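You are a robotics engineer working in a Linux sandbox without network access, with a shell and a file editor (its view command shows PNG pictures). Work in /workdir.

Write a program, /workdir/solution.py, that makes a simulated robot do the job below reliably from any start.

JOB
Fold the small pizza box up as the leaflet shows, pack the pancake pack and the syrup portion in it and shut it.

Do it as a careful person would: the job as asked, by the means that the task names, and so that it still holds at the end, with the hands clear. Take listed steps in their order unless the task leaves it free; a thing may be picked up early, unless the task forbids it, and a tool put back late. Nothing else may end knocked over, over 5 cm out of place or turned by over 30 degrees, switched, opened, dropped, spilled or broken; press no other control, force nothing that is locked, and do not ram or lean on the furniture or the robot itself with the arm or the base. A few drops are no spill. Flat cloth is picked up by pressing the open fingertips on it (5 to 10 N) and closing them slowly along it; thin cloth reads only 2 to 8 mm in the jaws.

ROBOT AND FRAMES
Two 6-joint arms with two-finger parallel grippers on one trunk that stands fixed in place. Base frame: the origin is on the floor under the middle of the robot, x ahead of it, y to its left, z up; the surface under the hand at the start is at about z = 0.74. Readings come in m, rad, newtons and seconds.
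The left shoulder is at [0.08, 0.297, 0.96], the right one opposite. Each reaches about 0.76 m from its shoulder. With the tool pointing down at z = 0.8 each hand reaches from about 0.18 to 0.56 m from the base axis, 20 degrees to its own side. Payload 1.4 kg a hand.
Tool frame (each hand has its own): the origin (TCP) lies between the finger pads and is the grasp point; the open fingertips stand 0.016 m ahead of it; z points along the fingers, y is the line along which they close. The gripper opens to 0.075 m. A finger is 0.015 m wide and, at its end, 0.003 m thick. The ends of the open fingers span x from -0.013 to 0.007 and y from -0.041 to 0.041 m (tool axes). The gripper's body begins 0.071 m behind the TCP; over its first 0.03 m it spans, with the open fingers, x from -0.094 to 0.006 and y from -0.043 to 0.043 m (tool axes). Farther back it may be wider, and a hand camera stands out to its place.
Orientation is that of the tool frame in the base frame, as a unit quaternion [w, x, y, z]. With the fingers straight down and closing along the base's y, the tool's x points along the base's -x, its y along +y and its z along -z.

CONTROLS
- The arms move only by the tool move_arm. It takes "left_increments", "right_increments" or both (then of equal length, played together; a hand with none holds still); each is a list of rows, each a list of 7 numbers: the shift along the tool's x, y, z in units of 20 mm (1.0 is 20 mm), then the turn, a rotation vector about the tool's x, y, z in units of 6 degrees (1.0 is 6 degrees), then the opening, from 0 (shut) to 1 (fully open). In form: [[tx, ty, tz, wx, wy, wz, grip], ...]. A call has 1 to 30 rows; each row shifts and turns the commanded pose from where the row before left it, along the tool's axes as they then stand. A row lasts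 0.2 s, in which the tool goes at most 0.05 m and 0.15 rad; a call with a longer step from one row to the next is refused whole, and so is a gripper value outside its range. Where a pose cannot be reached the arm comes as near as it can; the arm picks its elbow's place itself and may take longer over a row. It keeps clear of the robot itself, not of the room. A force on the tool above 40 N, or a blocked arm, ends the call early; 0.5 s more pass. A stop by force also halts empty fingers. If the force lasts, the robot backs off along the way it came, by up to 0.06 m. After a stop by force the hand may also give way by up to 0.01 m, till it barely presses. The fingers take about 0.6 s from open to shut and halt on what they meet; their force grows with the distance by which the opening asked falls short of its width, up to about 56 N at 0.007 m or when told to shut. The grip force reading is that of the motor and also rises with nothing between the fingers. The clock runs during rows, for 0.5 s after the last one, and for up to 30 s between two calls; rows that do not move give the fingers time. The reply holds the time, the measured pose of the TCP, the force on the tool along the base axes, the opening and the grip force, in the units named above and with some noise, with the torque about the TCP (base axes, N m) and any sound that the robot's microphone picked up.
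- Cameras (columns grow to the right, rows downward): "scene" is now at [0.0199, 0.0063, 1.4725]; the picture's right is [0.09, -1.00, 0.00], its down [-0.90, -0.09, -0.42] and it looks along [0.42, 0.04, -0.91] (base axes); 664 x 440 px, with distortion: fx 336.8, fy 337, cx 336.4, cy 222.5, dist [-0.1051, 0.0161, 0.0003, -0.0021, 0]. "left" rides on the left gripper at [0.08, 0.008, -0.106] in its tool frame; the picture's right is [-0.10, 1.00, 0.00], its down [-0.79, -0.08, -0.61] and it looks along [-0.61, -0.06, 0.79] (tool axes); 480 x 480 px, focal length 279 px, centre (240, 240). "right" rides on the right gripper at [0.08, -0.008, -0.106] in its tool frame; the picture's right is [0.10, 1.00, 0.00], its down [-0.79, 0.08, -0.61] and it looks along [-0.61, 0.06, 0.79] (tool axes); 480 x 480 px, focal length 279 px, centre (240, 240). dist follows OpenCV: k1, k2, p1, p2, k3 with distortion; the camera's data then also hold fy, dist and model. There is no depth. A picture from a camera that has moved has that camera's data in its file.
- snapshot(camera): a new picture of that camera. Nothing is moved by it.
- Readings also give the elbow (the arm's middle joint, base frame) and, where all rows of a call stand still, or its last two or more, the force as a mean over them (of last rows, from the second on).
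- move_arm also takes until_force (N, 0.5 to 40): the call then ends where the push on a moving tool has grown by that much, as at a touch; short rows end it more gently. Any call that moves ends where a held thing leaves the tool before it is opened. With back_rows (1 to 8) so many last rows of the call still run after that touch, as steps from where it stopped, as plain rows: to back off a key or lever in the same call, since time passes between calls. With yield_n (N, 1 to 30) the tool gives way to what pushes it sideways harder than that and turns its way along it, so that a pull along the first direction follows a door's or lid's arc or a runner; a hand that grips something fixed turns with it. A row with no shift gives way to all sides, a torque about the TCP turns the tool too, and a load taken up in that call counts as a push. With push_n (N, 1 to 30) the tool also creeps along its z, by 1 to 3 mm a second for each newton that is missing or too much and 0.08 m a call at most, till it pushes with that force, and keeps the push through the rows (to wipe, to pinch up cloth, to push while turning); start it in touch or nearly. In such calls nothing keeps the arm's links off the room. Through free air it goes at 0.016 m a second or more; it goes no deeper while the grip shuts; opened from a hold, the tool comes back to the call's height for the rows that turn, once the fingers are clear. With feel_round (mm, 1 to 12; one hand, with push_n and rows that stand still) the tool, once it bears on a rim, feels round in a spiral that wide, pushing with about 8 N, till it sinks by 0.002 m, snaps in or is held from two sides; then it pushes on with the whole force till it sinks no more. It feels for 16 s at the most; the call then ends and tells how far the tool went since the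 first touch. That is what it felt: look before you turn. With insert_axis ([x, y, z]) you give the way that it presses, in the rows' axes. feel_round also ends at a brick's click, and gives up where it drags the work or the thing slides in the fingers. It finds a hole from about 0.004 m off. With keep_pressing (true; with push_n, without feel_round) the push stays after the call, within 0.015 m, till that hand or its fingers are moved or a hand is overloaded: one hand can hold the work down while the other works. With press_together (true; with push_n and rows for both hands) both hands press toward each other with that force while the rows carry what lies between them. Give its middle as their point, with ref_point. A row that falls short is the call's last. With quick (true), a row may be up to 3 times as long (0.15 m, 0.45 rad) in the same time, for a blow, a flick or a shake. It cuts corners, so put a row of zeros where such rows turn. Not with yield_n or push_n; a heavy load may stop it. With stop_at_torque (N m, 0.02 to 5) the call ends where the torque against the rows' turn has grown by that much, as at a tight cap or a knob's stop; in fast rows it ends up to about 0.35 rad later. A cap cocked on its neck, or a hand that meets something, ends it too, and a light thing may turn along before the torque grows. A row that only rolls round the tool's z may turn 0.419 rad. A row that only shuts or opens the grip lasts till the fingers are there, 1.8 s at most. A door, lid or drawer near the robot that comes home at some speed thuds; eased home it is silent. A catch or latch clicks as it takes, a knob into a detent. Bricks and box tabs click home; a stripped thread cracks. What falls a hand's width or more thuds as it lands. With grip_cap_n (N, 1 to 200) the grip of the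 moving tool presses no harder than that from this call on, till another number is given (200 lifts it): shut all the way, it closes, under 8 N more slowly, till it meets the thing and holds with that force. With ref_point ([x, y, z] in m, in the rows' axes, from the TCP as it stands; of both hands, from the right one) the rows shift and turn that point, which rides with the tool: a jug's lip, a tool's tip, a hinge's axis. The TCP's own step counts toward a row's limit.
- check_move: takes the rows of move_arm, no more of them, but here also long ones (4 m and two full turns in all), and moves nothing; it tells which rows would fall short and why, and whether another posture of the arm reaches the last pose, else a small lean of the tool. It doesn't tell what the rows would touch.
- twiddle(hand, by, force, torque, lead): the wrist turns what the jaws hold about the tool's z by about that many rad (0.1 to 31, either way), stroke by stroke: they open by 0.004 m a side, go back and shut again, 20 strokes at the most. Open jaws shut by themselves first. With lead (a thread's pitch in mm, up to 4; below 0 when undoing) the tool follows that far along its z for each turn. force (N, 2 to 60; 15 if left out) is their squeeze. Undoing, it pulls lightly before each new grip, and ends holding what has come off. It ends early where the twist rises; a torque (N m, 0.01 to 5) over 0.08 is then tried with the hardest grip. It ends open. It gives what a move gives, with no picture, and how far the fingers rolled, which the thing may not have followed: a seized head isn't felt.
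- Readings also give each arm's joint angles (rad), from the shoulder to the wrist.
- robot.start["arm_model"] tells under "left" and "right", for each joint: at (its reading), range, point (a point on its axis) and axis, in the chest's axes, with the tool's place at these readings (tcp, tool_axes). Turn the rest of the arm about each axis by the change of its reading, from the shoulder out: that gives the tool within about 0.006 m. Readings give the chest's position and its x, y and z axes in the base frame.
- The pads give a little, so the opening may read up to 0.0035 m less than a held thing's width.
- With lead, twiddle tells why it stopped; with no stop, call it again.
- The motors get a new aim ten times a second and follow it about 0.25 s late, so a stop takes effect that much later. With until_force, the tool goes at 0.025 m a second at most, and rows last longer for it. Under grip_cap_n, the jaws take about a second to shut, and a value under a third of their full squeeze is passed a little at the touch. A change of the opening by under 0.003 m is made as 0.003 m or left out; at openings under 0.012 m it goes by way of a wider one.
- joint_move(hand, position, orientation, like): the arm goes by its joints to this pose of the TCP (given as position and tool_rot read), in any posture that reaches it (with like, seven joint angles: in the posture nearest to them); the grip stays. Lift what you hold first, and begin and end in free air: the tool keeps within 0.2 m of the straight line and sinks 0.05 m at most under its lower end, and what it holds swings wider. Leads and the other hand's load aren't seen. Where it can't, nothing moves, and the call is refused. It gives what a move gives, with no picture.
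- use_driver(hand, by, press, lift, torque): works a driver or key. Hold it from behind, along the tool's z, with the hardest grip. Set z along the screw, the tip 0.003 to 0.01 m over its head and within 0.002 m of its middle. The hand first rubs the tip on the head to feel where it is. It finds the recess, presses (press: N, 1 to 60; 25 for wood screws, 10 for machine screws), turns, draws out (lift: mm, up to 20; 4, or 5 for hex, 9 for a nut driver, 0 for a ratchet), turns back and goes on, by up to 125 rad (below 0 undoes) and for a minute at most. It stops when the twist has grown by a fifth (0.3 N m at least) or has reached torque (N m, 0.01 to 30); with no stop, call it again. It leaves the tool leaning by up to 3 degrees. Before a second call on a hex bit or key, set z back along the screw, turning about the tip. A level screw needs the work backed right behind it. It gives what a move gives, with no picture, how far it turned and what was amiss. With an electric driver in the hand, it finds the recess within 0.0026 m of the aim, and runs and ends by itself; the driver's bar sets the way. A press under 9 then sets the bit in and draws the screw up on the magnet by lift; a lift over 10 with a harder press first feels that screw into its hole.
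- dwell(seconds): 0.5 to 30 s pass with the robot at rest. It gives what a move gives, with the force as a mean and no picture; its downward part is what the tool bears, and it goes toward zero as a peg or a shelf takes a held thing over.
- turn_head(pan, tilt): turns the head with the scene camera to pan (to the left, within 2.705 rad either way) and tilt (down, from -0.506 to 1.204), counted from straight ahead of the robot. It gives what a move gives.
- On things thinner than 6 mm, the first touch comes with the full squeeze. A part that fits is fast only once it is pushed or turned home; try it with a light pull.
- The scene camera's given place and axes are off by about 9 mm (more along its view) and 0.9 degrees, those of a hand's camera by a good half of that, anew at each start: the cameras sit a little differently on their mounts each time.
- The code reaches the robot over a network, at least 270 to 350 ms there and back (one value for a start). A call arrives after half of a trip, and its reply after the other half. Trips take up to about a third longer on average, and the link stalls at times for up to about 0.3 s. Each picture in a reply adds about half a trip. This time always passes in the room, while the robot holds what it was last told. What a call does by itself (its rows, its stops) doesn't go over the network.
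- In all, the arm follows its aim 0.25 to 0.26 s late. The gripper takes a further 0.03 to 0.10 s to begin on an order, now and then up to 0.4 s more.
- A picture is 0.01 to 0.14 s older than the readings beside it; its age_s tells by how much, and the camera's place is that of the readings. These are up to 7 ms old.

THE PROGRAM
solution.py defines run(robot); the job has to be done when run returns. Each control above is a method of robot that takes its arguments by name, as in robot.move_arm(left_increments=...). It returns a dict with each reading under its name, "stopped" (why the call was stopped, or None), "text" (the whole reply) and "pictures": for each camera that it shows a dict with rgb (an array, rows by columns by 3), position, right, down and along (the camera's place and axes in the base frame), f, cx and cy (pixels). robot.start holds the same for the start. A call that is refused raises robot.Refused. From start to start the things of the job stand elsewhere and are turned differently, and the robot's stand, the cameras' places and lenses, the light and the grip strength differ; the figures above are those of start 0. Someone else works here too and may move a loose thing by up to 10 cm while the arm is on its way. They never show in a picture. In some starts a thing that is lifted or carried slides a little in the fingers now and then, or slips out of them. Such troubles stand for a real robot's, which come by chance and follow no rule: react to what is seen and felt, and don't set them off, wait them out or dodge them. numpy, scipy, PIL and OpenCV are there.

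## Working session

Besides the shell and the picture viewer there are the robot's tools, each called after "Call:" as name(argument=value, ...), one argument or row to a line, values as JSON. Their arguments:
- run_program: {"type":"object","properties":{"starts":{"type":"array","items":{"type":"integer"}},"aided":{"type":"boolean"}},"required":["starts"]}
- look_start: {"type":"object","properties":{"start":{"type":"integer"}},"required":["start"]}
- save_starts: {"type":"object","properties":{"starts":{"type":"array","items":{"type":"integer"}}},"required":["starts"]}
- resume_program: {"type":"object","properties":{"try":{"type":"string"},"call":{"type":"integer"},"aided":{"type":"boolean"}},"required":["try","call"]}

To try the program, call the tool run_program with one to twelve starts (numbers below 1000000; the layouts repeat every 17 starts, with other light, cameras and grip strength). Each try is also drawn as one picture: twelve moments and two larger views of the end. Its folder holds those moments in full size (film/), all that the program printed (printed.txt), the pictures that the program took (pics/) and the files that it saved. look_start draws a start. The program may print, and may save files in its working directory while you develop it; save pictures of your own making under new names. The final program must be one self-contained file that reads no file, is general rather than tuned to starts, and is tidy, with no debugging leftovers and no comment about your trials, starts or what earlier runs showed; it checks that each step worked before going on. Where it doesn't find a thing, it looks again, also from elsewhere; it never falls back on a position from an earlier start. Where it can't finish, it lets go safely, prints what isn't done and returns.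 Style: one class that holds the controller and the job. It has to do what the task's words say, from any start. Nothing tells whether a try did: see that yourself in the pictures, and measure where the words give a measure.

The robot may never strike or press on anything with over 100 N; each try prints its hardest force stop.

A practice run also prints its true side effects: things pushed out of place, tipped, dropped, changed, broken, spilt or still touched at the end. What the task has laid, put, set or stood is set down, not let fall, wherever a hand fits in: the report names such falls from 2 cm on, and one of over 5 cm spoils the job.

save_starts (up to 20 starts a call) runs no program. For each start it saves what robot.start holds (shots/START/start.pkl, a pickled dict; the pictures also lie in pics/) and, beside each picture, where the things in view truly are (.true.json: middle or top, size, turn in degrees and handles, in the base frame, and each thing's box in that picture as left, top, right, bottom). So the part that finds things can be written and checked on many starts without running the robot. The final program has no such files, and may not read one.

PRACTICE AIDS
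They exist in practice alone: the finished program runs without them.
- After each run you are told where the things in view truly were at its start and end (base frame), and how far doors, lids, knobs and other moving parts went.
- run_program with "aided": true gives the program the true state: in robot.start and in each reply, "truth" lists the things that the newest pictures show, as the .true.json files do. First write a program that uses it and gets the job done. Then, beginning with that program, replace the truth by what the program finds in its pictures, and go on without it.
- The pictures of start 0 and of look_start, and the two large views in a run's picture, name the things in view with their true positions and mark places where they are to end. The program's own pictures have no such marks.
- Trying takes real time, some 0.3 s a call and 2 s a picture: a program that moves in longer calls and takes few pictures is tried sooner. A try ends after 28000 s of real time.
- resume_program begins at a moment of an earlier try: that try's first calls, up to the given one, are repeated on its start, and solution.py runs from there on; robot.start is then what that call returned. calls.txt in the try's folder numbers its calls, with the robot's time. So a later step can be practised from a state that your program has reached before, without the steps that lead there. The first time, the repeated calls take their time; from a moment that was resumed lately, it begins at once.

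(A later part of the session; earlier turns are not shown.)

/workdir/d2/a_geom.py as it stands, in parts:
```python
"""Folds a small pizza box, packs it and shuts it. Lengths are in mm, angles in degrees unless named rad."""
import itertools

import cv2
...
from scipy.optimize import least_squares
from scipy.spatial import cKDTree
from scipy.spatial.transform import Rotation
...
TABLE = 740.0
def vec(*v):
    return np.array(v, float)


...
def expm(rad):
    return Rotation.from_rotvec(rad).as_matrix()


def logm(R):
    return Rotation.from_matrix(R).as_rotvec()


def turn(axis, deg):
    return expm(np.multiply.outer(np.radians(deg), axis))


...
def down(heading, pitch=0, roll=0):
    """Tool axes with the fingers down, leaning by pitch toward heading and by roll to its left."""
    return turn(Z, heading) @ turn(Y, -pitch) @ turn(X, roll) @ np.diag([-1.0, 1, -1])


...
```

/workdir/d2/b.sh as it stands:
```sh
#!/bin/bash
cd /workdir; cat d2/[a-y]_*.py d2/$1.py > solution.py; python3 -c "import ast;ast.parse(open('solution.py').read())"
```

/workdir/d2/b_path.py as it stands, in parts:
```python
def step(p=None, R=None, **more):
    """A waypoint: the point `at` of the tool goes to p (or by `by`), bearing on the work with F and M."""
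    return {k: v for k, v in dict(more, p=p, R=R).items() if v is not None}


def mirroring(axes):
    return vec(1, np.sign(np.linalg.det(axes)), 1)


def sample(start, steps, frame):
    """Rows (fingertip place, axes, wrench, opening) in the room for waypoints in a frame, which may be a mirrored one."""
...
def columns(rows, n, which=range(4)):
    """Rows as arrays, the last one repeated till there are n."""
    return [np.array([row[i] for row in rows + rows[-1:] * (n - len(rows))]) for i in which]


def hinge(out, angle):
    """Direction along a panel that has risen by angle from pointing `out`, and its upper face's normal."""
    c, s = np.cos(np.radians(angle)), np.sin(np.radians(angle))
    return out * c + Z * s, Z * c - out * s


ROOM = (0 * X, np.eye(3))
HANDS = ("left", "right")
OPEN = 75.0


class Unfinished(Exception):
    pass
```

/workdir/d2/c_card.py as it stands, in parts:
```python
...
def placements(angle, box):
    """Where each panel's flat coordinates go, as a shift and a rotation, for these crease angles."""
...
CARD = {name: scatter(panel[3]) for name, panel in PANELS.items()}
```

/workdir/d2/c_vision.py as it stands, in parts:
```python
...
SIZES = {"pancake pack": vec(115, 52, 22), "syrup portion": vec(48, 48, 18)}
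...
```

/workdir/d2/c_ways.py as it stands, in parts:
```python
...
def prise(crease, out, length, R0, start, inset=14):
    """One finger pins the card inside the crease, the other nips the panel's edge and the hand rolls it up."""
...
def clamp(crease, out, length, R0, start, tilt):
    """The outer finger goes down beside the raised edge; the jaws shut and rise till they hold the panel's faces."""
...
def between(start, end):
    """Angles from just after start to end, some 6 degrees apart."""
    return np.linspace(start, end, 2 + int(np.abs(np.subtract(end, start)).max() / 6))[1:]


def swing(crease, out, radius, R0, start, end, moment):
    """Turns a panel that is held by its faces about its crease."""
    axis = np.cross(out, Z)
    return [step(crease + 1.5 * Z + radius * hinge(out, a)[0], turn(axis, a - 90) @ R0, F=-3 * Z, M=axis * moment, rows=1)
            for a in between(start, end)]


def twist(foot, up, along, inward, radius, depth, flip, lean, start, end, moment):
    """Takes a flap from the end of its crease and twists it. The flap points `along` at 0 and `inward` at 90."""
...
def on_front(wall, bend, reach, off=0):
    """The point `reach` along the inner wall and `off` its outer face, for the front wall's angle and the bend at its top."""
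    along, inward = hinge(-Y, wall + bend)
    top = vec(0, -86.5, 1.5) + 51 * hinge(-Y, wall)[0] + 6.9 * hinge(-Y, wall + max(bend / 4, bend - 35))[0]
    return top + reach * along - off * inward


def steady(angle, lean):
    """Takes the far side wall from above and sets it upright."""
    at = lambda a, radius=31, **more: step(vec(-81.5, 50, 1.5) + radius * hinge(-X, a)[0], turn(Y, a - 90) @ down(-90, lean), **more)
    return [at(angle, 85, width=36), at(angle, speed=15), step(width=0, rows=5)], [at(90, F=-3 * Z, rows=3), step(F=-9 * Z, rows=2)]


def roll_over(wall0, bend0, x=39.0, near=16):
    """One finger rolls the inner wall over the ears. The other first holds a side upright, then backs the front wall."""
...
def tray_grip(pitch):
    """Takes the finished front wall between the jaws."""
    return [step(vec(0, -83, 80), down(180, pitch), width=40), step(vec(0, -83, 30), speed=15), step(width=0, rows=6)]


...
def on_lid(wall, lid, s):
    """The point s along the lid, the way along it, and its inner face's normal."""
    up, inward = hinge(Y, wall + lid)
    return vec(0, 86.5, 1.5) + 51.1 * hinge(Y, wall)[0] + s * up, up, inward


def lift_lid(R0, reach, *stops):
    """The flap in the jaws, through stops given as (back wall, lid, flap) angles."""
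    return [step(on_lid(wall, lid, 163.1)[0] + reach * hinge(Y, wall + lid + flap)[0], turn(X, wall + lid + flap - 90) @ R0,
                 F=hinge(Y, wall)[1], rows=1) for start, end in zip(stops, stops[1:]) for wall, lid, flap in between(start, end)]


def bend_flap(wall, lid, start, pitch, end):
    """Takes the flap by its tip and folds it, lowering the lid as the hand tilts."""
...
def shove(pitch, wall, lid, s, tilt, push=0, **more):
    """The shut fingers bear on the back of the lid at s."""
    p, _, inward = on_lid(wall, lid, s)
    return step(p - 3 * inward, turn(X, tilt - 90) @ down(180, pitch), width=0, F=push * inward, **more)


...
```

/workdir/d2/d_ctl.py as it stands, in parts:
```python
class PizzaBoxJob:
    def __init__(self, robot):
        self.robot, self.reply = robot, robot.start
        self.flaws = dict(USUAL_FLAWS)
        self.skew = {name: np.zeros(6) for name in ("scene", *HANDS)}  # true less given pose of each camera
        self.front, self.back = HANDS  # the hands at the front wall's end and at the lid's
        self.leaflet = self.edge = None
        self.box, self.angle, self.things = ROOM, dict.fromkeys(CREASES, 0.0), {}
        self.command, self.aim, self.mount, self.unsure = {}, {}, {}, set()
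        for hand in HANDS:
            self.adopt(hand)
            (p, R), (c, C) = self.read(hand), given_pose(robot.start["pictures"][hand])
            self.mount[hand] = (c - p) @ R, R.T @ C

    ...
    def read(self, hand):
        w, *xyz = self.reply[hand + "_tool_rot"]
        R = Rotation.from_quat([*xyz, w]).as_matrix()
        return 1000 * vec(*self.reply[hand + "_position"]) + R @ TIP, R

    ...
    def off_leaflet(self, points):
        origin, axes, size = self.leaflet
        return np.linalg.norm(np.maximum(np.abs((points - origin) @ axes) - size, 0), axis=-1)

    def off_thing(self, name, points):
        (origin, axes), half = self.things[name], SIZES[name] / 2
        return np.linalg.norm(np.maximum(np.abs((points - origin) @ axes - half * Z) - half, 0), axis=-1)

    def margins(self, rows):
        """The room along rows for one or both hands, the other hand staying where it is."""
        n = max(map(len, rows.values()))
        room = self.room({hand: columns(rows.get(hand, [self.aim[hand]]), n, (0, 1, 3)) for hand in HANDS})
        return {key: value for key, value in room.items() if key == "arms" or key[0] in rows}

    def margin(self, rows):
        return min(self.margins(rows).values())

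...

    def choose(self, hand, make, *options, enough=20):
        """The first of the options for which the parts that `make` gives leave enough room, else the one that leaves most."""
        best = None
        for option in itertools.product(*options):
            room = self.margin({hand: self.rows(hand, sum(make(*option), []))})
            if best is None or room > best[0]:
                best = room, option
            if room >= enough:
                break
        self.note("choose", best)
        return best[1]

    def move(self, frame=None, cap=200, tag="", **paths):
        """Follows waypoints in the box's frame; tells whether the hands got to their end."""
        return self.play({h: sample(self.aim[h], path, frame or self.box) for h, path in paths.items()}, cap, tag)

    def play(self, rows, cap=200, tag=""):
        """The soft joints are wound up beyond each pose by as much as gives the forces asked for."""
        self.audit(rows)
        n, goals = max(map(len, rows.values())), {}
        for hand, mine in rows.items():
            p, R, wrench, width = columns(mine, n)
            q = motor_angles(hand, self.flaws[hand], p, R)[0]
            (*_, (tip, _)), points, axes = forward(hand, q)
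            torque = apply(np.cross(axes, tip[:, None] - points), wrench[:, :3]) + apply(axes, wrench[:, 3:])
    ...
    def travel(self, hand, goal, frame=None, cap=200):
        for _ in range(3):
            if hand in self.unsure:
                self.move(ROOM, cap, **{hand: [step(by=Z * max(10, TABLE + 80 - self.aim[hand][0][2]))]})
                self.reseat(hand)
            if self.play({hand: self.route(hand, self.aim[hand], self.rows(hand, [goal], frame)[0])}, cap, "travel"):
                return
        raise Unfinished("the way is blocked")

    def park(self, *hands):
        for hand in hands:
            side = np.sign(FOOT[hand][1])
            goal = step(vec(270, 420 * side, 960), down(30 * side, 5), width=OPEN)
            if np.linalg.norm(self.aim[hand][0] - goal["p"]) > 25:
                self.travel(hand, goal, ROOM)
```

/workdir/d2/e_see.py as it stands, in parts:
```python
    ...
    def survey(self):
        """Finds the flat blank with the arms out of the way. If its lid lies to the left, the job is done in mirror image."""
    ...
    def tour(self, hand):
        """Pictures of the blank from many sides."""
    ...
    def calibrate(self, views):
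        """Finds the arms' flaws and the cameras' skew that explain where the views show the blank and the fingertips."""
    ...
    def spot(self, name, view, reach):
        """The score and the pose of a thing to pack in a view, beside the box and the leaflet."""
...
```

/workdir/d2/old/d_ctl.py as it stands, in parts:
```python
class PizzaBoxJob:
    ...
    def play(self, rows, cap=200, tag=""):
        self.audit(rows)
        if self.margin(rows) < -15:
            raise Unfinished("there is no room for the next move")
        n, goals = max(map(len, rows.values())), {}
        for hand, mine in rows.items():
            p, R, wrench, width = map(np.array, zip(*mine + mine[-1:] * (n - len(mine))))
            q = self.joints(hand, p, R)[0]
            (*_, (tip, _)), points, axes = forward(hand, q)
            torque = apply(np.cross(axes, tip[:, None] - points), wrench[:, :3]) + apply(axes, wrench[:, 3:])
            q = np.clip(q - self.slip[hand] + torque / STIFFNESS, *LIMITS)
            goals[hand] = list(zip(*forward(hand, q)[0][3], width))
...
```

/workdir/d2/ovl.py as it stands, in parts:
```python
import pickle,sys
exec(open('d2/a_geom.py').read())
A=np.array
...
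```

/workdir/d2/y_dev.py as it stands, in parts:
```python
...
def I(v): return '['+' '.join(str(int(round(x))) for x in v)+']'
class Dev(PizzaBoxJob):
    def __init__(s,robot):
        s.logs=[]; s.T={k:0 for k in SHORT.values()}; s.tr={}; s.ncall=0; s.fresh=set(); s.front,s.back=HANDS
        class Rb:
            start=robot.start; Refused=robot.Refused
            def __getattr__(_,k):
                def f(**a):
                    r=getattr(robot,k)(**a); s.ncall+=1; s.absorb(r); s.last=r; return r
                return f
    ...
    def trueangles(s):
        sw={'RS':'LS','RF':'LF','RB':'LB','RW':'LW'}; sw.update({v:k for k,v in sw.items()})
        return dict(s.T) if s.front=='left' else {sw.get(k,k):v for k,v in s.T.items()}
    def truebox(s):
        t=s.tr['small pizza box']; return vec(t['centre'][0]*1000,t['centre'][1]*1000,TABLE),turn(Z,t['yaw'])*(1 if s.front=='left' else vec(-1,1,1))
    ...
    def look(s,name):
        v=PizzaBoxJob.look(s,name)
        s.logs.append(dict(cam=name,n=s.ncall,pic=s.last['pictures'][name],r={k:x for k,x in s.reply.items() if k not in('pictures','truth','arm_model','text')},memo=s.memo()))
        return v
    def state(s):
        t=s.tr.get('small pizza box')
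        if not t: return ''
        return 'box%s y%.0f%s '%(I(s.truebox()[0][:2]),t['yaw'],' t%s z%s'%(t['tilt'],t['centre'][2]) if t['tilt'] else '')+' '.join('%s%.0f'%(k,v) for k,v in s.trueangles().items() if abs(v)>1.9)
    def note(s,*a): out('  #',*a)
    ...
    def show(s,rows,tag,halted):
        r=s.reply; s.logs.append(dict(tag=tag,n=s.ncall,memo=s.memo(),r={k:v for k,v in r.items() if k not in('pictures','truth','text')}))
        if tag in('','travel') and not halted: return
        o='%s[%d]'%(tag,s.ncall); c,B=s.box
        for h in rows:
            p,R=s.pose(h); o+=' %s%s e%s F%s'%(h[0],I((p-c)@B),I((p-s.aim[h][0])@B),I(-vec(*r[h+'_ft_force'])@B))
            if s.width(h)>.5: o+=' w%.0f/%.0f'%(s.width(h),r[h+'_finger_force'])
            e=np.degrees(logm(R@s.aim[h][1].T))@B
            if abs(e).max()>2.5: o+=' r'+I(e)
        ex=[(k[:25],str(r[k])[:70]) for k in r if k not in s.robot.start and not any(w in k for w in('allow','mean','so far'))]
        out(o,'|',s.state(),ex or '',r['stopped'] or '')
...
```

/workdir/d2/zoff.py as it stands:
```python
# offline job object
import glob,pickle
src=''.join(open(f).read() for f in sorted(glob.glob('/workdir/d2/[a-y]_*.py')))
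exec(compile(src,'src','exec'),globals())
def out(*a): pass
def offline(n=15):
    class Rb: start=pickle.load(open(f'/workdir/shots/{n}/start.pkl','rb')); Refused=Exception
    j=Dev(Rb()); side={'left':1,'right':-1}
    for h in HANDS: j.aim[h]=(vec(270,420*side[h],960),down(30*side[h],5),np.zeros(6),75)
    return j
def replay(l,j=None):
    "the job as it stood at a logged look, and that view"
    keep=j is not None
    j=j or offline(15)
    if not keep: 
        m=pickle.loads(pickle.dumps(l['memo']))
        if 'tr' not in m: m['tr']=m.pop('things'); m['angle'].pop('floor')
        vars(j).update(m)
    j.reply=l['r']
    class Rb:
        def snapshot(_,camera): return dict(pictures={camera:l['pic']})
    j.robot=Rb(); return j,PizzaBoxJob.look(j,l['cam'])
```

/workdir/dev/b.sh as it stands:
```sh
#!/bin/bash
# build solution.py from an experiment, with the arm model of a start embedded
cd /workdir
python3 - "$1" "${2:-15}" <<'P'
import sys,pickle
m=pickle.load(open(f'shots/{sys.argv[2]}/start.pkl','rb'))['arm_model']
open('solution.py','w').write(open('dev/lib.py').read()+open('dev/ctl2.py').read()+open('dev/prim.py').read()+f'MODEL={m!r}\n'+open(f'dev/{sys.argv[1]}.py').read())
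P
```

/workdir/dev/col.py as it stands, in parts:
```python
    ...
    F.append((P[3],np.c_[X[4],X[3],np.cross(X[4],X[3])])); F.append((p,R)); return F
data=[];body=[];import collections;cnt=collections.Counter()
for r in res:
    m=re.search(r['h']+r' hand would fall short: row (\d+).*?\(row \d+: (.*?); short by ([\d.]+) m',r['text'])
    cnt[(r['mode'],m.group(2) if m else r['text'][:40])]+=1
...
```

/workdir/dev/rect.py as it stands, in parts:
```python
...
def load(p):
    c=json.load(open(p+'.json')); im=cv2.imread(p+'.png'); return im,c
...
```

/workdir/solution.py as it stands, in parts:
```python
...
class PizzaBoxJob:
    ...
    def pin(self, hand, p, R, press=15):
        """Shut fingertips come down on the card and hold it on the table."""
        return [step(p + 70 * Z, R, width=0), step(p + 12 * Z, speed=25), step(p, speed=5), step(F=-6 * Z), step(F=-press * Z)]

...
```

```bash
cd /workdir/d2
python3 - <<'E'
s=open('d_ctl.py').read()
a=s.index('    def choose('); b=s.index('    def play(')
s=s[:a]+'''    def move(self, hand, path, cap=200, tag="", **other):
        """Follows waypoints in the box's frame, the other hand keeping step with its own."""
        if not self.play({h: sample(self.aim[h], mine, self.box) for h, mine in {hand: path, **other}.items()}, cap, tag):
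            raise Mishap("a hand was stopped")

'''+s[b:]
s=s.replace('''self.move(ROOM, cap, **{hand: [step(by=Z * max(10, TABLE + 80 - self.aim[hand][0][2]))]})''','''self.play({hand: sample(self.aim[hand], [step(by=Z * max(10, TABLE + 80 - self.aim[hand][0][2]))], ROOM)}, cap)''')
open('d_ctl.py','w').write(s)
s=open('b_path.py').read()
s=s.replace('''class Unfinished(Exception):
    pass
''','''# A manoeuvre: the hand that does it, a function that gives the parts of its path, and that function's choices of arguments.
Way = collections.namedtuple("Way", "hand make options")


def product(*choices):
    return list(itertools.product(*choices))


class Mishap(Exception):
    """A step went wrong and may be tried again."""


class Unfinished(Exception):
    """The job cannot go on."""
''')
open('b_path.py','w').write(s)
s=open('a_geom.py').read()
s=s.replace("import itertools\n","import collections\nimport itertools\n")
open('a_geom.py','w').write(s)
E
cat > f_plan.py <<'E'

    # ---- Choosing how to do a thing, and where on the table

    def choose(self, way, busy=None, enough=20):
        """The first option that leaves enough room, else the one that leaves most. `busy` holds rows to come for the other hand."""
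        best = -np.inf, None
        for option in way.options:
            rows = self.rows(way.hand, sum(way.make(*option), []))
            room = self.margin({way.hand: rows})
            if busy:
                room = min(room, self.margins({way.hand: rows[-1:], **busy})["arms"])
            if room > best[0]:
                best = room, option
            if room >= enough:
                break
        self.note("choose", round(best[0]), way.options.index(best[1])) if best[0] < enough else 0
        return best[1]

    def approach(self, way, busy=None, cap=200):
        """Brings the hand to the start of a manoeuvre and gives its parts, made from a fresh look at things."""
        for _ in range(4):
            option, before = self.choose(way, busy), self.aim[way.hand][0]
            self.travel(way.hand, way.make(*option)[0][0], cap=cap)
            if np.linalg.norm(self.aim[way.hand][0] - before) > 30:
                self.see()
            parts = way.make(*option)
            if np.linalg.norm(self.rows(way.hand, parts[0][:1])[0][0] - self.aim[way.hand][0]) < 12:
                if self.margin({way.hand: self.rows(way.hand, sum(parts, []))}) < -12:
                    raise Mishap("there is no room")
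                return parts
        raise Mishap("things keep moving")

    def room_at(self, way, origins, axes, enough=30):
        """The room for a manoeuvre with the box at each of many places."""
        best, mirror = np.full(len(origins), -99.0), mirroring(self.box[1])
        for option in way.options:
            rows, left = self.rows(way.hand, sum(way.make(*option), []), ROOM), best < enough
            if left.any():
                p, R, width = (part[np.int32(np.linspace(0, len(rows) - 1, 12))] for part in columns(rows, 0, (0, 1, 3)))
                p, R = origins[left, None] + p @ axes[left].swapaxes(1, 2), axes[left, None] @ R * mirror
                room = self.room({way.hand: (p, R, np.broadcast_to(width, p.shape[:-1]))})
                on_table = np.where(p[..., 2] < TABLE + 8, (p - self.edge[0]) @ self.edge[1] - 20, 99).min(1)
                best[left] = np.maximum(best[left], np.min([on_table, *room.values()], 0))
        return best

    def card_room(self, origins, axes):
        """How far the card keeps from the leaflet, the things and the robot, and its floor from the table's edge."""
        card = np.concatenate([t + CARD[name] @ Q.T for name, (t, Q) in placements(self.angle, ROOM).items()])
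        card = origins[:, None] + card @ axes.swapaxes(1, 2)
        room = [self.off_leaflet(card), card[..., 0] - 160, (card[:, :len(CARD["floor"])] - self.edge[0]) @ self.edge[1] + 10]
        return np.min([part.min(1) for part in room + [self.off_thing(name, card) for name in self.things]], 0)

    def better_place(self, ways, drags):
        """A place for the box that has more room for these manoeuvres, and the drag that gets it there; None if there is none."""
        origin, axes = self.box
        here = min(self.room_at(way, origin[None], axes[None])[0] for way in ways)
        if here >= 14:
            return None
        mirror = mirroring(axes)
        grid = np.array(product(range(280, 541, 20), range(-80, 221, 25), [TABLE], range(135, 208, 8)), float)
        origins, frames = grid[:, :3] * mirror, mirror[:, None] * turn(Z, grid[:, 3])
        spins = np.degrees(logm(frames @ axes.T)[:, 2])
        cost = 0.02 * np.linalg.norm(origins - origin, axis=1) + 0.06 * np.abs(spins)
        room, left = np.minimum(self.card_room(origins, frames) + 5, 30), np.ones(len(grid), bool)
        for way in ways:
            left &= room - cost > here + 2
            if left.any():
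                room[left] = np.minimum(room[left], self.room_at(way, origins[left], frames[left]))
        share, best = np.linspace(0, 1, 9), (here + 2, None)
        for i in np.argsort(cost - room)[:40]:
            if room[i] - cost[i] <= best[0] or not left[i]:
                break
            path = origin + share[:, None] * (origins[i] - origin), turn(Z, share * spins[i]) @ axes
            swept = self.card_room(*path)
            if swept.min() >= min(swept[0] - 2, 10):
                for drag in drags:
                    score = min(room[i], self.room_at(drag, *path).min() + 5) - cost[i]
                    if score > best[0]:
                        best = score, (origins[i], spins[i], drag)
        self.note("place", round(here), "->", round(best[0]), best[1] and (best[1][0][:2], round(best[1][1]), best[1][2].hand, best[1][2].options))
        return best[1]

    def place(self, *ways):
        """Slides the box over the table till there is room for these manoeuvres."""
        for _ in range(3):
            if self.tray is not None:
                drags = [Way(self.front, lambda pitch: [tray_grip(pitch)[1:]], [self.tray])]
            else:
                drags = [Way(hand, lambda *R: [pin(3 * Z, down(*R), 10, OPEN)], [(heading + swing, pitch)])
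                         for hand, heading in ((self.front, 150), (self.back, 230)) for pitch in (15, 28) for swing in (0, -40, 40)]
            found = self.better_place(ways, drags)
            if not found:
                return
            goal, spin, drag = found
            self.park(self.front if drag.hand == self.back else self.back)
            before = self.box
            if self.tray is None:
                self.move(drag.hand, self.approach(drag)[0])
            origin, axes = self.box
            if np.linalg.norm(origin - before[0]) < 15:
                (p, R), force = self.aim[drag.hand][:2], self.aim[drag.hand][2] - 2 * (self.tray is not None) * np.r_[Z, 0 * Z]
                share = np.linspace(0, 1, 2 + int(max(abs(spin) / 3, np.linalg.norm(goal - origin) / 12)))[1:]
                rows = [(origin + u * (goal - origin) + Q @ (p - origin), Q @ R, force, self.aim[drag.hand][3]) for u, Q in zip(share, turn(Z, share * spin))]
                self.box = goal, turn(Z, spin) @ axes
                if not self.play({drag.hand: rows + [(*rows[-1][:2], *self.aim[drag.hand][2:])]}, TRAY_GRIP, "slide"):
                    raise Mishap("the box is stuck")
            if self.tray is None:
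                self.move(drag.hand, UNPIN)
            self.see()
E
cat > g_job.py <<'E'

    # ---- The steps of the leaflet

    def holding(self, hand, y, press, away=15):
        """A hold on the card's middle line, the hand leaning toward its own end of the box."""
        lean, headings = (away, (160, 190, 130)) if hand == self.front else (-away, (215, 190, 240))
        return Way(hand, lambda *R: [pin(vec(0, y, 3), turn(X, lean) @ down(*R), press)], [(h, p) for p in (18, 8, 26) for h in headings])

    def hold(self, way, *work):
        """Sets a hold that leaves the other hand room for its work."""
        busy = {other.hand: sum((self.rows(w.hand, sum(w.make(*self.choose(w)), [])) for w in work), []) for other in work}
        self.move(way.hand, self.approach(way, busy)[0], tag="hold")

    def take(self, hand, path, cap=200):
        """Ends a path with card between the jaws."""
        self.move(hand, path, cap, "take")
        if self.width(hand) < 0.8:
            raise Mishap("the card is not in the jaws")

    def slope(self, names):
        return max(0, sum(self.angle[name] for name in names))

    def prising(self, hand, names, out, length, spots):
        return Way(hand, lambda crease, R0: prise(crease, out, length, R0, min(20, self.slope(names))), spots)

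    def prise_up(self, way, names, enough):
        """Bends a panel that lies flat till it stays high enough for a finger to get under its edge."""
        for _ in range(6):
            if self.slope(names) > enough:
                return
            plant, shut, roll, leave = self.approach(way)
            self.move(way.hand, plant)
            for _ in range(4):
                width = self.width(way.hand)
                self.move(way.hand, shut, 14)
                if width - self.width(way.hand) < 1:
                    break
            self.move(way.hand, roll, 14, "roll")
            self.move(way.hand, leave)
            self.see(**{names[0]: self.angle[names[0]] + 12})
        raise Mishap("an edge won't rise")

    def side_ways(self, side):
        name, out = "RS" if side > 0 else "LS", side * X

        def fold(crease, R0):
            take, radius = clamp(crease, out, 51, R0, np.clip(self.angle[name], 19, 66), 20)
            return take, swing(crease, out, radius, R0, 70, 138, 150), swing(crease, out, radius, R0, 138, 100, 0) + [step(width=50, rows=3), step(by=60 * Z)]

        spots = [(vec(81.5 * side, y, 0), down(-90, lean)) for y in (0, 40, -40) for lean in (20, 28, 12)]
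        return name, Way(self.back, fold, spots), self.prising(self.back, [name], out, 51, spots)

    def fold_side(self, side):
        name, way, lift = self.side_ways(side)
        self.place(*self.side_ways(-1)[1:], way, lift)
        self.park(self.front)
        self.prise_up(lift, [name], 19)
        take, fold, leave = self.approach(way)
        self.take(way.hand, take)
        self.move(way.hand, fold, tag="fold")
        self.move(way.hand, leave)
        self.see(**{name: 76})

    def ear(self, name, tops=(135, 125, 105, 85), start=None):
        side, end = 1 if name[0] == "R" else -1, 1 if name[1] == "B" else -1

        def make(top, lean, flip):
            up, inward = hinge(side * X, min(84, self.angle[name[0] + "S"] + 3))
            foot = vec(81.5 * side, 83.2 * end, 1.5) + 24 * up
            return twist(foot, up, end * Y, inward, 38, 25, flip, lean, self.angle[name] if start is None else start, top, 60)

        return Way(self.back if end > 0 else self.front, make, product(tops, (0, 15, -15), (1, -1)))

    def ear_ways(self, names):
        hold = self.holding(self.front, -170, 12) if names[0][1] == "B" else self.holding(self.back, 170, 12)
        return hold, *[self.ear(name, *more) for name in names for more in (([85], 0), ([130], 42))]

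    def fold_ears(self, names):
        hold, *twists = self.ear_ways(names)
        self.place(*twists, hold)
        self.park(twists[0].hand)
        self.hold(hold, *twists)
        for name in names + names:
            if self.angle[name] < 64:
                way = self.ear(name) if self.angle[name] < 30 else self.ear(name, (135, 125))
                take, fold, leave = self.approach(way)
                self.take(way.hand, take)
                self.move(way.hand, fold, tag="twist")
                self.move(way.hand, leave)
                self.see(**{name: 60})
        self.move(hold.hand, UNPIN)

    def front_ways(self):
        def make(crease, R0):
            take, reach = clamp(crease, -Y, 52, R0, np.clip(self.slope(("IW", "WT")), 17, 55), 30)
            rise = [step(on_front(wall, bend, reach - 3.4), turn(-X, wall + bend - 90) @ R0, M=-100 * X, F=hinge(-Y, wall)[1], rows=1)
                    for wall, bend in between((0, 60), (92, 25))] + [step(M=-100 * X, F=2 * Y, rows=3)]
            return take, rise, [step(on_front(60, 30, reach - 3.4), R0, rows=6), step(width=50, rows=3), step(by=45 * Z)]

        spots = [(vec(0, -141, 0), down(180, pitch)) for pitch in (15, 22, 8)]
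        return Way(self.front, make, spots), self.prising(self.front, ("IW", "WT"), -Y, 52, spots), self.holding(self.back, 72, 18, 25)

    def raise_front(self):
        way, lift, hold = self.front_ways()
        self.place(way, lift, hold)
        self.park(self.back)
        self.prise_up(lift, ("IW", "WT"), 17)
        self.hold(hold, way)
        take, rise, leave = self.approach(way)
        self.take(way.hand, take)
        self.move(way.hand, rise, tag="rise")
        self.move(way.hand, leave)
        self.move(hold.hand, UNPIN)
        self.see(FW=44, IW=20)

    def roll_ways(self):
        return (Way(self.front, lambda: roll_over(self.angle["FW"], self.slope(("IW", "WT"))), [()]),
                Way(self.back, lambda lean: steady(self.angle["LS"], lean), product((25, 18, 32))),
                Way(self.front, lambda pitch: [pin(vec(0, -81, 56), down(-90, pitch), 10)], product((0, -8, 8))))

    def lock_front(self):
        way, hold, press = self.roll_ways()
        self.place(way, hold, press)
        take, upright = self.approach(hold)
        self.take(hold.hand, take)
        self.move(hold.hand, upright)
        push, over, pinch = self.approach(way)
        self.move(way.hand, push, tag="push")
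        self.move(way.hand, over, tag="over")
        self.move(way.hand, pinch, 25, "pinch")
        self.move(hold.hand, [step(rows=2), step(width=30, rows=3), step(by=60 * Z)])
        self.move(way.hand, [step(width=40, rows=4), step(by=70 * Z)])
        self.park(hold.hand)
        self.see(RS=90, LS=90, RF=90, LF=90, FW=90, WT=88, IW=88)
        self.move(press.hand, self.approach(press)[0])
        for force in (16, 22, 28, 34):
            self.move(press.hand, [step(F=-force * Z, rows=3), step(F=-force * Z, rows=2)], tag="press")
        self.move(press.hand, UNPIN)
        self.see()

    def grip_tray(self, *ways):
        """The front hand holds the tray from now on."""
        if self.tray is None:
            way = Way(self.front, lambda pitch: [tray_grip(pitch)], product((15, 25, 5)))
            option = self.choose(way)
            self.take(self.front, self.approach(way._replace(options=[option]))[0], TRAY_GRIP)
            self.tray = option

    def free_tray(self):
        if self.tray is not None:
            self.tray = None
            self.move(self.front, [step(width=40, rows=3), step(by=60 * Z)])

    def back_ways(self):
        def make(crease, R0):
            take, reach = clamp(crease, Y, 42.3, R0, np.clip(self.angle["FL"], 19, 55), 32)
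            return (take, lift_lid(R0, reach, (0, 0, 58), (30, 10, 15), (50, 10, -5), (62, 10, -10), (34, 4, 12)),
                    lift_lid(R0, reach, (34, 4, 12), (60, 10, -5), (92, 12, -12), (48, 5, 5)) + [step(width=40, rows=3), step(by=45 * hinge(Y, 60)[0])])

        spots = [(vec(0, 300.7, 0), down(180, pitch)) for pitch in (20, 28, 12)]
        return (Way(self.back, make, spots), self.prising(self.back, ["FL"], Y, 42.3, spots), self.holding(self.back, 260, 15),
                Way(self.front, tuck, product((22, 15, 28))))

    def raise_back(self):
        self.free_tray()
        way, lift, hold, ears = self.back_ways()
        self.place(way, lift, hold, ears)
        self.park(self.front)
        self.prise_up(lift, ["FL"], 19)
        self.hold(hold, ears)
        push, withdraw = self.approach(ears)
        self.move(ears.hand, push, tag="tuck")
        self.move(hold.hand, UNPIN)
        take, first, second = self.approach(way)
        self.take(way.hand, take)
        self.move(way.hand, first, tag="first")
        self.angle.update(BW=34, LID=4, FL=12)
        self.move(ears.hand, withdraw)
        self.grip_tray()
        self.move(way.hand, second, tag="second")
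        self.see(BW=36, LID=5, FL=10)

    def shoving(self):
        def make(pitch):
            first = shove(pitch, self.angle["BW"], self.angle["LID"], 145, 18)
            stops = (55, 14, 130, 30), (75, 18, 105, 42), (88, 24, 85, 50), (90, 32, 75, 55)
            return [[dict(first, p=first["p"] + vec(0, 30, -22)), dict(first, speed=10)] + [shove(pitch, *stop, 1.5, speed=15) for stop in stops],
                    [shove(pitch, *stop, speed=20) for stop in (stops[1], (50, 14, 130, 30), (28, 8, 145, 18))] + [step(by=40 * Y)]]

        return Way(self.back, make, product((20, 28, 12)))

    def set_back(self):
        self.grip_tray()
        self.place(self.shoving())
        push, ease = self.approach(self.shoving())
        self.move(self.back, push, tag="shove")
        self.move(self.back, ease)
        self.see(BW=39, LID=11)

    def wing(self, name):
        def make(end, lean, flip):
            out, (p, up, inward) = X if name == "RW" else -X, on_lid(self.angle["BW"], self.angle["LID"], 118)
            return twist(p + 77.2 * out, up, out, inward, 26, 30, flip, lean, self.angle[name], end, 130)

        return Way(self.back, make, product((138, 128), (20, 10, 0), (1, -1)))

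    def flap(self):
        return Way(self.back, lambda end, pitch: bend_flap(self.angle["BW"], self.angle["LID"], self.angle["FL"], pitch, end), product((115, 105), (35, 45, 25)))

    def fold_flap(self, name, way, rest):
        self.grip_tray()
        self.place(way)
        take, fold, leave = self.approach(way)
        self.take(way.hand, take)
        self.move(way.hand, fold, tag="fold")
        self.move(way.hand, leave)
        self.see(**{name: rest})

    # ---- The whole job

    def let_go(self):
        self.tray = None
        for hand in HANDS:
            self.play({hand: sample(self.aim[hand], [step(rows=2), step(width=max(40, self.width(hand) + 8), rows=3), step(by=50 * Z, speed=15)], ROOM)})
        self.park(*HANDS)

    def attempt(self, what, done, act, *arguments):
        """Does a step till it is seen to be done."""
        self.note("==", what, self.ncall)
        for _ in range(4):
            if done():
                return
            try:
                act(*arguments)
            except Mishap as mishap:
                print(f"{what}: {mishap}")
                self.note("MISHAP", mishap)
                self.let_go()
                self.see()
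        if not done():
            raise Unfinished(what)

    def prepare(self):
        self.park(*HANDS)
        views = [self.survey()]
        self.things = {name: self.spot(name, views[0], 700)[1] for name in SIZES}
        self.calibrate(views + self.tour("left") + self.tour("right"))
        self.see()

    def steps(self):
        past = lambda limit, *names: lambda: min(self.angle[name] for name in names) > limit
        return [("folding the first side up", past(66, "RS"), self.fold_side, 1),
                ("folding the second side up", past(66, "LS"), self.fold_side, -1),
                ("folding the front ears in", past(62, "RF", "LF"), self.fold_ears, ["RF", "LF"]),
                ("folding the back ears in", past(62, "RB", "LB"), self.fold_ears, ["RB", "LB"]),
                ("raising the front wall", past(32, "FW"), self.raise_front),
                ("locking the front wall", past(80, "FW", "IW"), self.lock_front),
                ("raising the back wall", past(20, "BW"), self.raise_back),
                ("creasing the lid", past(8, "LID"), self.set_back),
                ("folding the first wing", past(64, "RW"), lambda: self.fold_flap("RW", self.wing("RW"), 72)),
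                ("folding the second wing", past(64, "LW"), lambda: self.fold_flap("LW", self.wing("LW"), 72)),
                ("folding the flap", past(50, "FL"), lambda: self.fold_flap("FL", self.flap(), 60))]
E
sed -i 's/^OPEN = 75.0/OPEN = 75.0\nTRAY_GRIP = 20  # newtons/' b_path.py
sed -i 's/^        self.leaflet = self.edge = None/        self.leaflet = self.edge = None\n        self.tray = None  # the option with which the front hand holds the tray, while it does/' d_ctl.py
cat > ../tmp/p1.py <<'E'
import sys,time
exec(open('/workdir/d2/zoff.py').read())
L=pickle.load(open('/workdir/tmp/layouts.pkl','rb'))
for n in map(int,sys.argv[1:]):
    j=offline(n); vars(j).update(L[n]); res=[]; t0=time.time()
    j.note=lambda *a:None
    def place(tag,*ways):
        if j.tray is not None: drags=[Way(j.front, lambda pitch: [tray_grip(pitch)[1:]], [j.tray])]
        else: drags=[Way(hand, lambda *R: [pin(3 * Z, down(*R), 10, OPEN)], [(heading + swing, pitch)]) for hand, heading in ((j.front, 150), (j.back, 230)) for pitch in (15, 28) for swing in (0, -40, 40)]
        f=j.better_place(ways,drags)
        if f: j.box=f[0],turn(Z,f[1])@j.box[1]
        m=[round(j.room_at(w,j.box[0][None],j.box[1][None])[0]) for w in ways]; mi=mirroring(j.box[1]); A=mi[:,None]*j.box[1]
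        res.append('%s%s:%d'%(tag,'(%d,%d,%d)'%(*(j.box[0]*mi)[:2],round(np.degrees(np.arctan2(A[1,0],A[0,0]))%360)) if f else '',min(m))+(str(m) if min(m)<5 else ''))
    place('side',*j.side_ways(-1)[1:],*j.side_ways(1)[1:]); j.angle.update(RS=76,LS=76)
    place('fe',*j.ear_ways(['RF','LF'])); j.angle.update(RF=72,LF=72)
    place('be',*j.ear_ways(['RB','LB'])); j.angle.update(RB=72,LB=72)
    place('front',*j.front_ways()); j.angle.update(FW=44,IW=20,WT=4)
    place('roll',*j.roll_ways()); j.angle.update(FW=90,IW=90,WT=90,RS=90,LS=90,RF=90,LF=90)
    place('back',*j.back_ways()); j.angle.update(BW=36,LID=5,FL=10); j.tray=(15,)
    place('shove',j.shoving()); j.angle.update(BW=39,LID=11)
    place('RW',j.wing('RW')); j.angle.update(RW=72)
    place('LW',j.wing('LW')); j.angle.update(LW=72)
    place('FL',j.flap())
    print(n,' '.join(res),'%.0fs'%(time.time()-t0),flush=True)
E
cd ..; export OMP_NUM_THREADS=1; (python3 tmp/p1.py 15 0 1 2 3 4 5 & python3 tmp/p1.py 6 7 8 9 10 11 13 16; wait)
```

```text
Traceback (most recent call last):
  File "/workdir/tmp/p1.py", line 14, in <module>
    place('side',*j.side_ways(-1)[1:],*j.side_ways(1)[1:]); j.angle.update(RS=76,LS=76)
    ~~~~~^^^^^^^^^^^^^^^^^^^^^^^^^^^^^^^^^^^^^^^^^^^^^^^^^
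  File "/workdir/tmp/p1.py", line 10, in place
    f=j.better_place(ways,drags)
  File "src", line 1010, in better_place
  File "src", line 1010, in <genexpr>
  File "src", line 995, in room_at
  File "src", line 689, in room
  File "src", line 129, in motor_angles
  File "src", line 90, in inverse
  File "src", line 24, in expm
    print(n,' '.join(res),'%.0fs'%(time.time()-t0),flush=True)
           ^^^^^^^^^^^^^^^^^^^^^^^^^
  File "scipy/spatial/transform/_rotation.pyx", line 1280, in scipy.spatial.transform._rotation.Rotation.from_rotvec
ValueError: Expected `rot_vec` to have shape (3,) or (N, 3), got (1, 12, 3)
Traceback (most recent call last):
  File "/workdir/tmp/p1.py", line 14, in <module>
    place('side',*j.side_ways(-1)[1:],*j.side_ways(1)[1:]); j.angle.update(RS=76,LS=76)
    ~~~~~^^^^^^^^^^^^^^^^^^^^^^^^^^^^^^^^^^^^^^^^^^^^^^^^^
  File "/workdir/tmp/p1.py", line 10, in place
    f=j.better_place(ways,drags)
  File "src", line 1010, in better_place
  File "src", line 1010, in <genexpr>
  File "src", line 995, in room_at
  File "src", line 689, in room
  File "src", line 129, in motor_angles
  File "src", line 90, in inverse
  File "src", line 24, in expm
    print(n,' '.join(res),'%.0fs'%(time.time()-t0),flush=True)
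           ^^^^^^^^^^^^^^^^^^^^^^^^^
  File "scipy/spatial/transform/_rotation.pyx", line 1280, in scipy.spatial.transform._rotation.Rotation.from_rotvec
ValueError: Expected `rot_vec` to have shape (3,) or (N, 3), got (1, 12, 3)
```

```bash
cd /workdir; python3 - <<'E'
s=open('d2/a_geom.py').read()
s=s.replace("    return Rotation.from_rotvec(rad).as_matrix()\n","    return Rotation.from_rotvec(np.reshape(rad, (-1, 3))).as_matrix().reshape(*np.shape(rad), 3)\n")
open('d2/a_geom.py','w').write(s)
E
export OMP_NUM_THREADS=1; (python3 tmp/p1.py 15 0 1 2 3 4 5 & python3 tmp/p1.py 6 7 8 9 10 11 13 16; wait)
```

```text
15 side(400,20,159):33 fe(400,20,175):32 be(420,-5,159):32 front:36 roll:41 back(420,-5,183):30 shove:37 RW:17 LW(360,70,175):35 FL:-4[-4] 37s
6 side(460,95,143):50 fe(420,120,183):35 be(460,45,135):8 front(460,95,151):36 roll:49 back(440,70,199):44 shove:38 RW:16 LW(420,45,175):33 FL:41 41s
0 side(400,45,159):39 fe(380,45,175):30 be(380,-5,183):35 front:36 roll(420,20,167):31 back:16 shove:37 RW:-19[-19] LW:34 FL:16 28s
7 side:-99[-99, -99, -39, 50] fe:29 be:-99[61, 23, 82, -99, -99] front:36 roll(440,170,151):29 back(400,120,199):30 shove:37 RW(380,95,207):32 LW(320,120,183):39 FL:10 38s
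1 side(360,45,167):6 fe:16 be(340,-30,191):27 front(400,-55,183):20 roll(400,45,167):21 back(340,45,183):36 shove:39 RW(340,45,199):36 LW(300,20,175):38 FL(300,20,183):34 32s
8 side(400,-5,167):33 fe(360,-5,175):34 be(360,-30,183):35 front:28 roll(380,20,167):31 back(400,20,175):38 shove:37 RW(400,20,199):37 LW(360,95,183):32 FL:47 31s
2 side(460,95,143):35 fe(440,120,191):32 be:-99[61, 4, 86, -99, -99] front:36 roll(420,120,159):51 back(420,95,207):34 shove(420,95,199):36 RW(400,20,199):31 LW(380,45,175):32 FL:35 35s
9 side(460,70,143):31 fe(420,95,183):31 be(460,45,135):9 front(460,45,151):35 roll:39 back(400,95,183):10 shove:39 RW(420,-80,183):31 LW(420,45,175):35 FL:44 30s
3 side:-99[-99, -99, -99, -99] fe:30 be:-99[61, 87, 77, -99, -99] front(460,70,207):33 roll(440,170,151):31 back(420,95,199):26 shove:36 RW(440,-55,191):29 LW(420,45,175):39 FL:43 25s
10 side(440,145,143):28 fe(380,195,167):31 be:-99[34, 34, -25, -42, -99] front(360,195,175):34 roll(460,170,143):49 back:-99[-99, -18, 1, 31] shove:-60[-60] RW:37 LW:82 FL(460,170,183):39 37s
4 side(400,70,159):41 fe(380,70,175):38 be(400,70,167):30 front:36 roll:39 back(400,70,175):38 shove:38 RW(400,70,199):31 LW(340,45,175):36 FL:18 23s
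11 side(400,-5,159):39 fe(380,20,175):39 be(400,70,167):31 front:36 roll:43 back(400,70,175):38 shove:33 RW:-33[-33] LW:33 FL:28 20s
5 side(400,20,159):34 fe(360,20,175):41 be(360,-5,183):35 front:36 roll(380,45,167):35 back(400,45,175):38 shove:44 RW(400,45,199):42 LW(320,45,175):40 FL:6 30s
13 side(380,45,167):23 fe:23 be:20 front:36 roll:35 back(360,70,199):36 shove:30 RW:20 LW(300,95,183):40 FL:12 15s
16 side(480,-5,143):33 fe(420,120,191):42 be(440,-5,159):35 front:36 roll:31 back(440,-5,167):31 shove:36 RW(440,-5,191):38 LW(420,20,167):33 FL:12 35s
```

```bash
cd /workdir; python3 - <<'E'
s=open('d2/f_plan.py').read()
a=s.index('    def better_place(')
s=s[:a]+'''    def drags(self):
        """The hands and the waypoints with which the box can be slid."""
        if self.tray is not None:
            return [(self.front, step(vec(0, -83, 30), down(180, *self.tray), width=0))]
        return [(hand, step(vec(x, 0, 3), down(heading + swing, pitch), width=OPEN)) for hand, heading in ((self.front, 160), (self.back, 225))
                for x, pitch in ((0, 15), (15, 28)) for swing in (0, -40, 40)]

    def better_place(self, ways):
        """A drag, and the places and turns through which it takes the box to more room for these manoeuvres; None if there is none."""
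        origin, axes = self.box
        here = min(self.room_at(way, origin[None], axes[None])[0] for way in ways)
        if here >= 14:
            return None
        grid = np.array(product(range(-13, 14), range(-12, 13), range(-10, 11)))
        origins, frames = origin + grid * (20, 25, 0), turn(Z, 8 * grid[:, 2]) @ axes
        near = (np.abs(origins * mirroring(axes) - (410, 70, TABLE)) < (135, 160, 1)).all(1) & (frames[:, 0, 0] < -0.68) | (np.abs(grid) < 2).all(1)
        grid, origins, frames = grid[near], origins[near], frames[near]
        card, start, drags = self.card_room(origins, frames), np.abs(grid).sum(1).argmin(), self.drags()
        a, b = cKDTree(grid).query_pairs(1.8, output_type="ndarray").T
        costs, before = [], []
        for hand, hold in drags:
            toll = 0.45 + np.maximum(12 - card, 0) / 3 + np.maximum(12 - self.room_at(Way(hand, lambda: [[hold]], [()]), origins, frames), 0) / 3
            graph = coo_matrix((np.linalg.norm(grid[a] - grid[b], axis=1) * (toll[a] + toll[b]) / 2, (a, b)), (len(grid),) * 2)
            for found, part in zip((costs, before), dijkstra(graph, False, start, True)):
                found.append(part)
        room, cost = np.minimum(card + 5, 30), np.min(costs, 0)
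        for way in ways:
            left = room - cost > max(here, -40)
            room[~left] = -np.inf
            room[left] = np.minimum(room[left], self.room_at(way, origins[left], frames[left]))
        route = [(room - cost).argmax()]
        self.note("place", round(here), "->", room[route[0]].round(), "cost", cost[route[0]].round(), grid[route[0]])
        if room[route[0]] - cost[route[0]] < here + 2:
            return None
        best = np.argmin(costs, 0)[route[0]]
        while route[-1] != start:
            route.append(before[best][route[-1]])
        return *drags[best], origins[route[::-1]], 8 * grid[route[::-1], 2]

    def place(self, *ways):
        """Slides the box over the table till there is room for these manoeuvres."""
        for _ in range(3):
            found = self.better_place(ways)
            if not found:
                return
            hand, hold, origins, spins = found
            self.park(self.front if hand == self.back else self.back)
            if self.tray is None:
                self.move(hand, self.approach(Way(hand, lambda: [pin(hold["p"], hold["R"], 10, OPEN)], [()]))[0])
            (origin, axes), (p, R, wrench, width) = self.box, self.aim[hand]
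            if np.linalg.norm(origin - origins[0]) < 15:
                stops = np.c_[origins, spins]
                stops = np.concatenate([np.linspace(a, b, 4)[1:] for a, b in zip(stops, stops[1:])] + [stops[-1:]] * 2)
                rows = [(goal + Q @ (p - origin), Q @ R, wrench, width) for goal, Q in zip(stops[:, :3], turn(Z, stops[:, 3]))]
                self.box = origins[-1], turn(Z, spins[-1]) @ axes
                if not self.play({hand: rows}, TRAY_GRIP, "slide"):
                    raise Mishap("the box is stuck")
            if self.tray is None:
                self.move(hand, UNPIN)
            self.see()
'''
s=s.replace("part[np.int32(np.linspace(0, len(rows) - 1, 12))]","part[np.int32(np.linspace(0, len(rows) - 1, min(12, len(rows))))]")
open('d2/f_plan.py','w').write(s)
s=open('d2/a_geom.py').read()
s=s.replace("from scipy.spatial import cKDTree","from scipy.sparse import coo_matrix\nfrom scipy.sparse.csgraph import dijkstra\nfrom scipy.spatial import cKDTree")
open('d2/a_geom.py','w').write(s)
s=open('tmp/p1.py').read()
a=s.index("        if j.tray is"); b=s.index("        m=[")
s=s[:a]+"        f=j.better_place(ways)\n        if f: j.box=f[2][-1],turn(Z,f[3][-1])@j.box[1]\n"+s[b:]
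open('tmp/p1.py','w').write(s)
E
export OMP_NUM_THREADS=1; (python3 tmp/p1.py 15 0 1 2 3 4 5 & python3 tmp/p1.py 6 7 8 9 10 11 13 16; wait)
```

```text
6 side(474,88,141):39 fe(414,113,181):34 be(394,88,165):27 front:36 roll:49 back(434,88,197):35 shove:37 RW(434,13,197):30 LW(434,38,173):34 FL:40 23s
15 side(432,24,151):33 fe(392,24,175):38 be(412,0,159):30 front:36 roll:48 back(452,0,175):30 shove:37 RW(432,0,191):32 LW(432,24,167):35 FL(432,24,175):42 33s
7 side(411,143,150):28 fe(391,143,166):30 be(351,118,174):15 front:36 roll(371,168,166):37 back(391,118,198):33 shove:37 RW(391,93,206):31 LW(371,118,182):33 FL:33 33s
0 side(399,44,157):38 fe(379,44,173):33 be(399,44,165):30 front:36 roll:44 back(399,19,173):30 shove:35 RW(399,-30,181):31 LW(379,-5,165):37 FL(379,-30,165):30 33s
8 side(441,-1,157):33 fe(361,23,173):31 be(401,-1,165):33 front(401,-26,165):30 roll:25 back(401,-26,173):36 shove:37 RW(401,-51,181):34 LW(381,-26,165):36 FL:25 35s
1 side(352,-15,164):-2[1, 24, -2, 31] fe(332,-15,172):25 be(332,-15,188):34 front(332,-15,180):19 roll(392,34,164):29 back(352,34,180):33 shove:38 RW(352,34,196):34 LW(352,34,172):31 FL(352,34,180):32 27s
9 side(451,78,145):30 fe(451,103,193):35 be(431,28,161):20 front:36 roll:62 back(431,78,201):26 shove:34 RW(431,78,161):31 LW:64 FL(431,78,177):44 32s
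2 side(459,83,144):37 fe(379,133,176):30 be(399,58,160):25 front:36 roll:65 back(419,83,208):30 shove(419,83,200):35 RW:15 LW(419,83,176):43 FL:28 38s
10 side(435,118,146):30 fe(395,193,170):32 be(435,118,138):6 front(415,168,154):36 roll:42 back(355,143,202):29 shove:32 RW(375,143,170):30 LW:59 FL(375,143,186):47 52s
3 side(457,115,139):43 fe(417,140,187):40 be(437,65,139):10 front(437,90,155):36 roll:61 back(457,65,195):27 shove:36 RW(457,90,163):30 LW:44 FL(457,90,179):41 45s
11 side(399,5,165):33 fe(379,5,173):31 be(419,5,165):31 front:36 roll:37 back(419,55,173):38 shove:33 RW(419,80,157):37 LW:48 FL(419,55,173):35 37s
4 side(414,73,158):35 fe(374,73,174):30 be:16 front:28 roll(374,73,166):33 back(374,73,182):44 shove:36 RW(374,48,198):32 LW(354,48,174):36 FL:15 46s
13 side(383,28,165):30 fe(383,53,181):35 be(383,78,165):31 front:36 roll:41 back(363,103,181):35 shove:40 RW(383,128,165):31 LW:30 FL(383,103,181):44 31s
5 side(387,24,167):33 fe(367,24,175):34 be(367,0,183):31 front:36 roll(367,49,167):31 back(387,24,175):32 shove:43 RW(387,24,191):34 LW(387,24,167):39 FL(387,24,175):40 46s
16 side(508,12,135):41 fe(408,62,183):30 be(428,12,159):31 front:36 roll:49 back(448,12,167):32 shove:39 RW(448,37,151):31 LW:38 FL(448,12,167):32 33s
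```

```bash
cd /workdir; df -h . | tail -1; du -sh runs; ls runs/079_start0/pics | head -8; head -12 runs/079_start0/calls.txt | cut -c1-150; python3 - <<'E'
import pickle
L=pickle.load(open('/workdir/runs/079_start0/log.pkl','rb'))
print([(l['n'],l.get('cam')) for l in L][:12]); print(L[-1]['memo']['tr'].keys() if 'tr' in L[-1]['memo'] else L[-1]['memo']['things'].keys())
t=L[-1]['memo'].get('tr') or L[-1]['memo']['things']
for k in t:
    if k in('pancake pack','syrup portion','small pizza box','lid'): print(t[k])
E
```

```text
/dev/vda        252G  2.7G   79G   4% /
1.3G	runs
000_left.json
000_left.png
000_right.json
000_right.png
000_scene.json
000_scene.png
005_scene.json
005_scene.png
1 2.4 s move_arm
2 4.8 s move_arm
3 6.2 s turn_head
4 6.6 s snapshot
5 13.9 s move_arm
6 14.3 s snapshot
7 18.0 s move_arm
8 18.3 s snapshot
9 21.7 s move_arm
10 22.1 s snapshot
11 25.7 s move_arm
12 26.1 s snapshot
[(1, None), (2, None), (4, 'scene'), (5, None), (6, 'left'), (7, None), (8, 'left'), (9, None), (10, 'left'), (11, None), (12, 'left'), (13, None)]
dict_keys(['small pizza box', 'pancake pack', 'inside', 'syrup portion', 'wall top', 'front wall', 'inner wall', 'right front ear', 'left front ear', 'right side', 'left side', 'lid flap', 'back wall', 'right back ear', 'right lid wing', 'left back ear', 'lid', 'leaflet', 'left lid wing'])
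{'name': 'small pizza box', 'centre': [0.381, 0.148, 0.741], 'size': [0.163, 0.173, 0.003], 'yaw': -154.0, 'tilt': 0, 'foot_top_z': [0.74, 0.743]}
{'name': 'pancake pack', 'centre': [0.305, 0.461, 0.751], 'size': [0.115, 0.052, 0.022], 'yaw': -123.0, 'tilt': 0, 'foot_top_z': [0.74, 0.762]}
{'name': 'syrup portion', 'centre': [0.256, -0.355, 0.749], 'size': [0.048, 0.048, 0.018], 'yaw': -49.0, 'tilt': 0, 'foot_top_z': [0.74, 0.758]}
{'name': 'small pizza box lid', 'centre': [0.477, -0.049, 0.741], 'moves': 'turns', 'axis': [-0.9, -0.44, 0.0], 'pivot': [0.441, 0.025, 0.741], 'now': 0.0, 'shut_open': [90.0, 0.0]}
```

```bash
cd /workdir; python3 - <<'E'
s=open('d2/y_dev.py').read()
s=s.replace("    def state(s):",'''    def calibrate(s,views):
        PizzaBoxJob.calibrate(s,views); c,C=s.truebox(); Q=s.box[1]@C.T; s.gauge=(s.box[0]-Q@c,Q); out('gauge',I(s.box[0]-c),'chi2 %.1f'%(s.debug**2).mean(),len(views))
    def mapped(s,p,R): return s.gauge[0]+s.gauge[1]@p,s.gauge[1]@R
    def truething(s,n): t=s.tr[n]; return s.mapped(vec(t['centre'][0]*1000,t['centre'][1]*1000,TABLE),turn(Z,t['yaw']))
    def see(s,**guess):
        s.angle.update(guess); s.guess=guess
        for c in CAMS: s.look(c)
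        s.box=s.mapped(*s.truebox()); s.angle=s.trueangles()
        for n in s.things: s.things[n]=s.truething(n)
        if guess: out('   see[%d]'%s.ncall,s.state())
    def state(s):''')
s=s.replace("class Dev(","CAMS=('scene','left','right')\nclass Dev(")
s=s.replace("        if tag in('','travel') and not halted: return","        if tag in('','travel') and not halted and 'heard' not in r: return")
open('d2/y_dev.py','w').write(s)
s=open('d2/g_job.py').read()
s=s.replace("self.place(*self.side_ways(-1)[1:], way, lift)","self.place(way, lift)")
open('d2/g_job.py','w').write(s)
E
cat > d2/e1.py <<'E'
def experiment(j):
    j.prepare()
    for s in j.steps(): j.attempt(*s)
E
d2/b.sh e1
```

```text
(no output)
```

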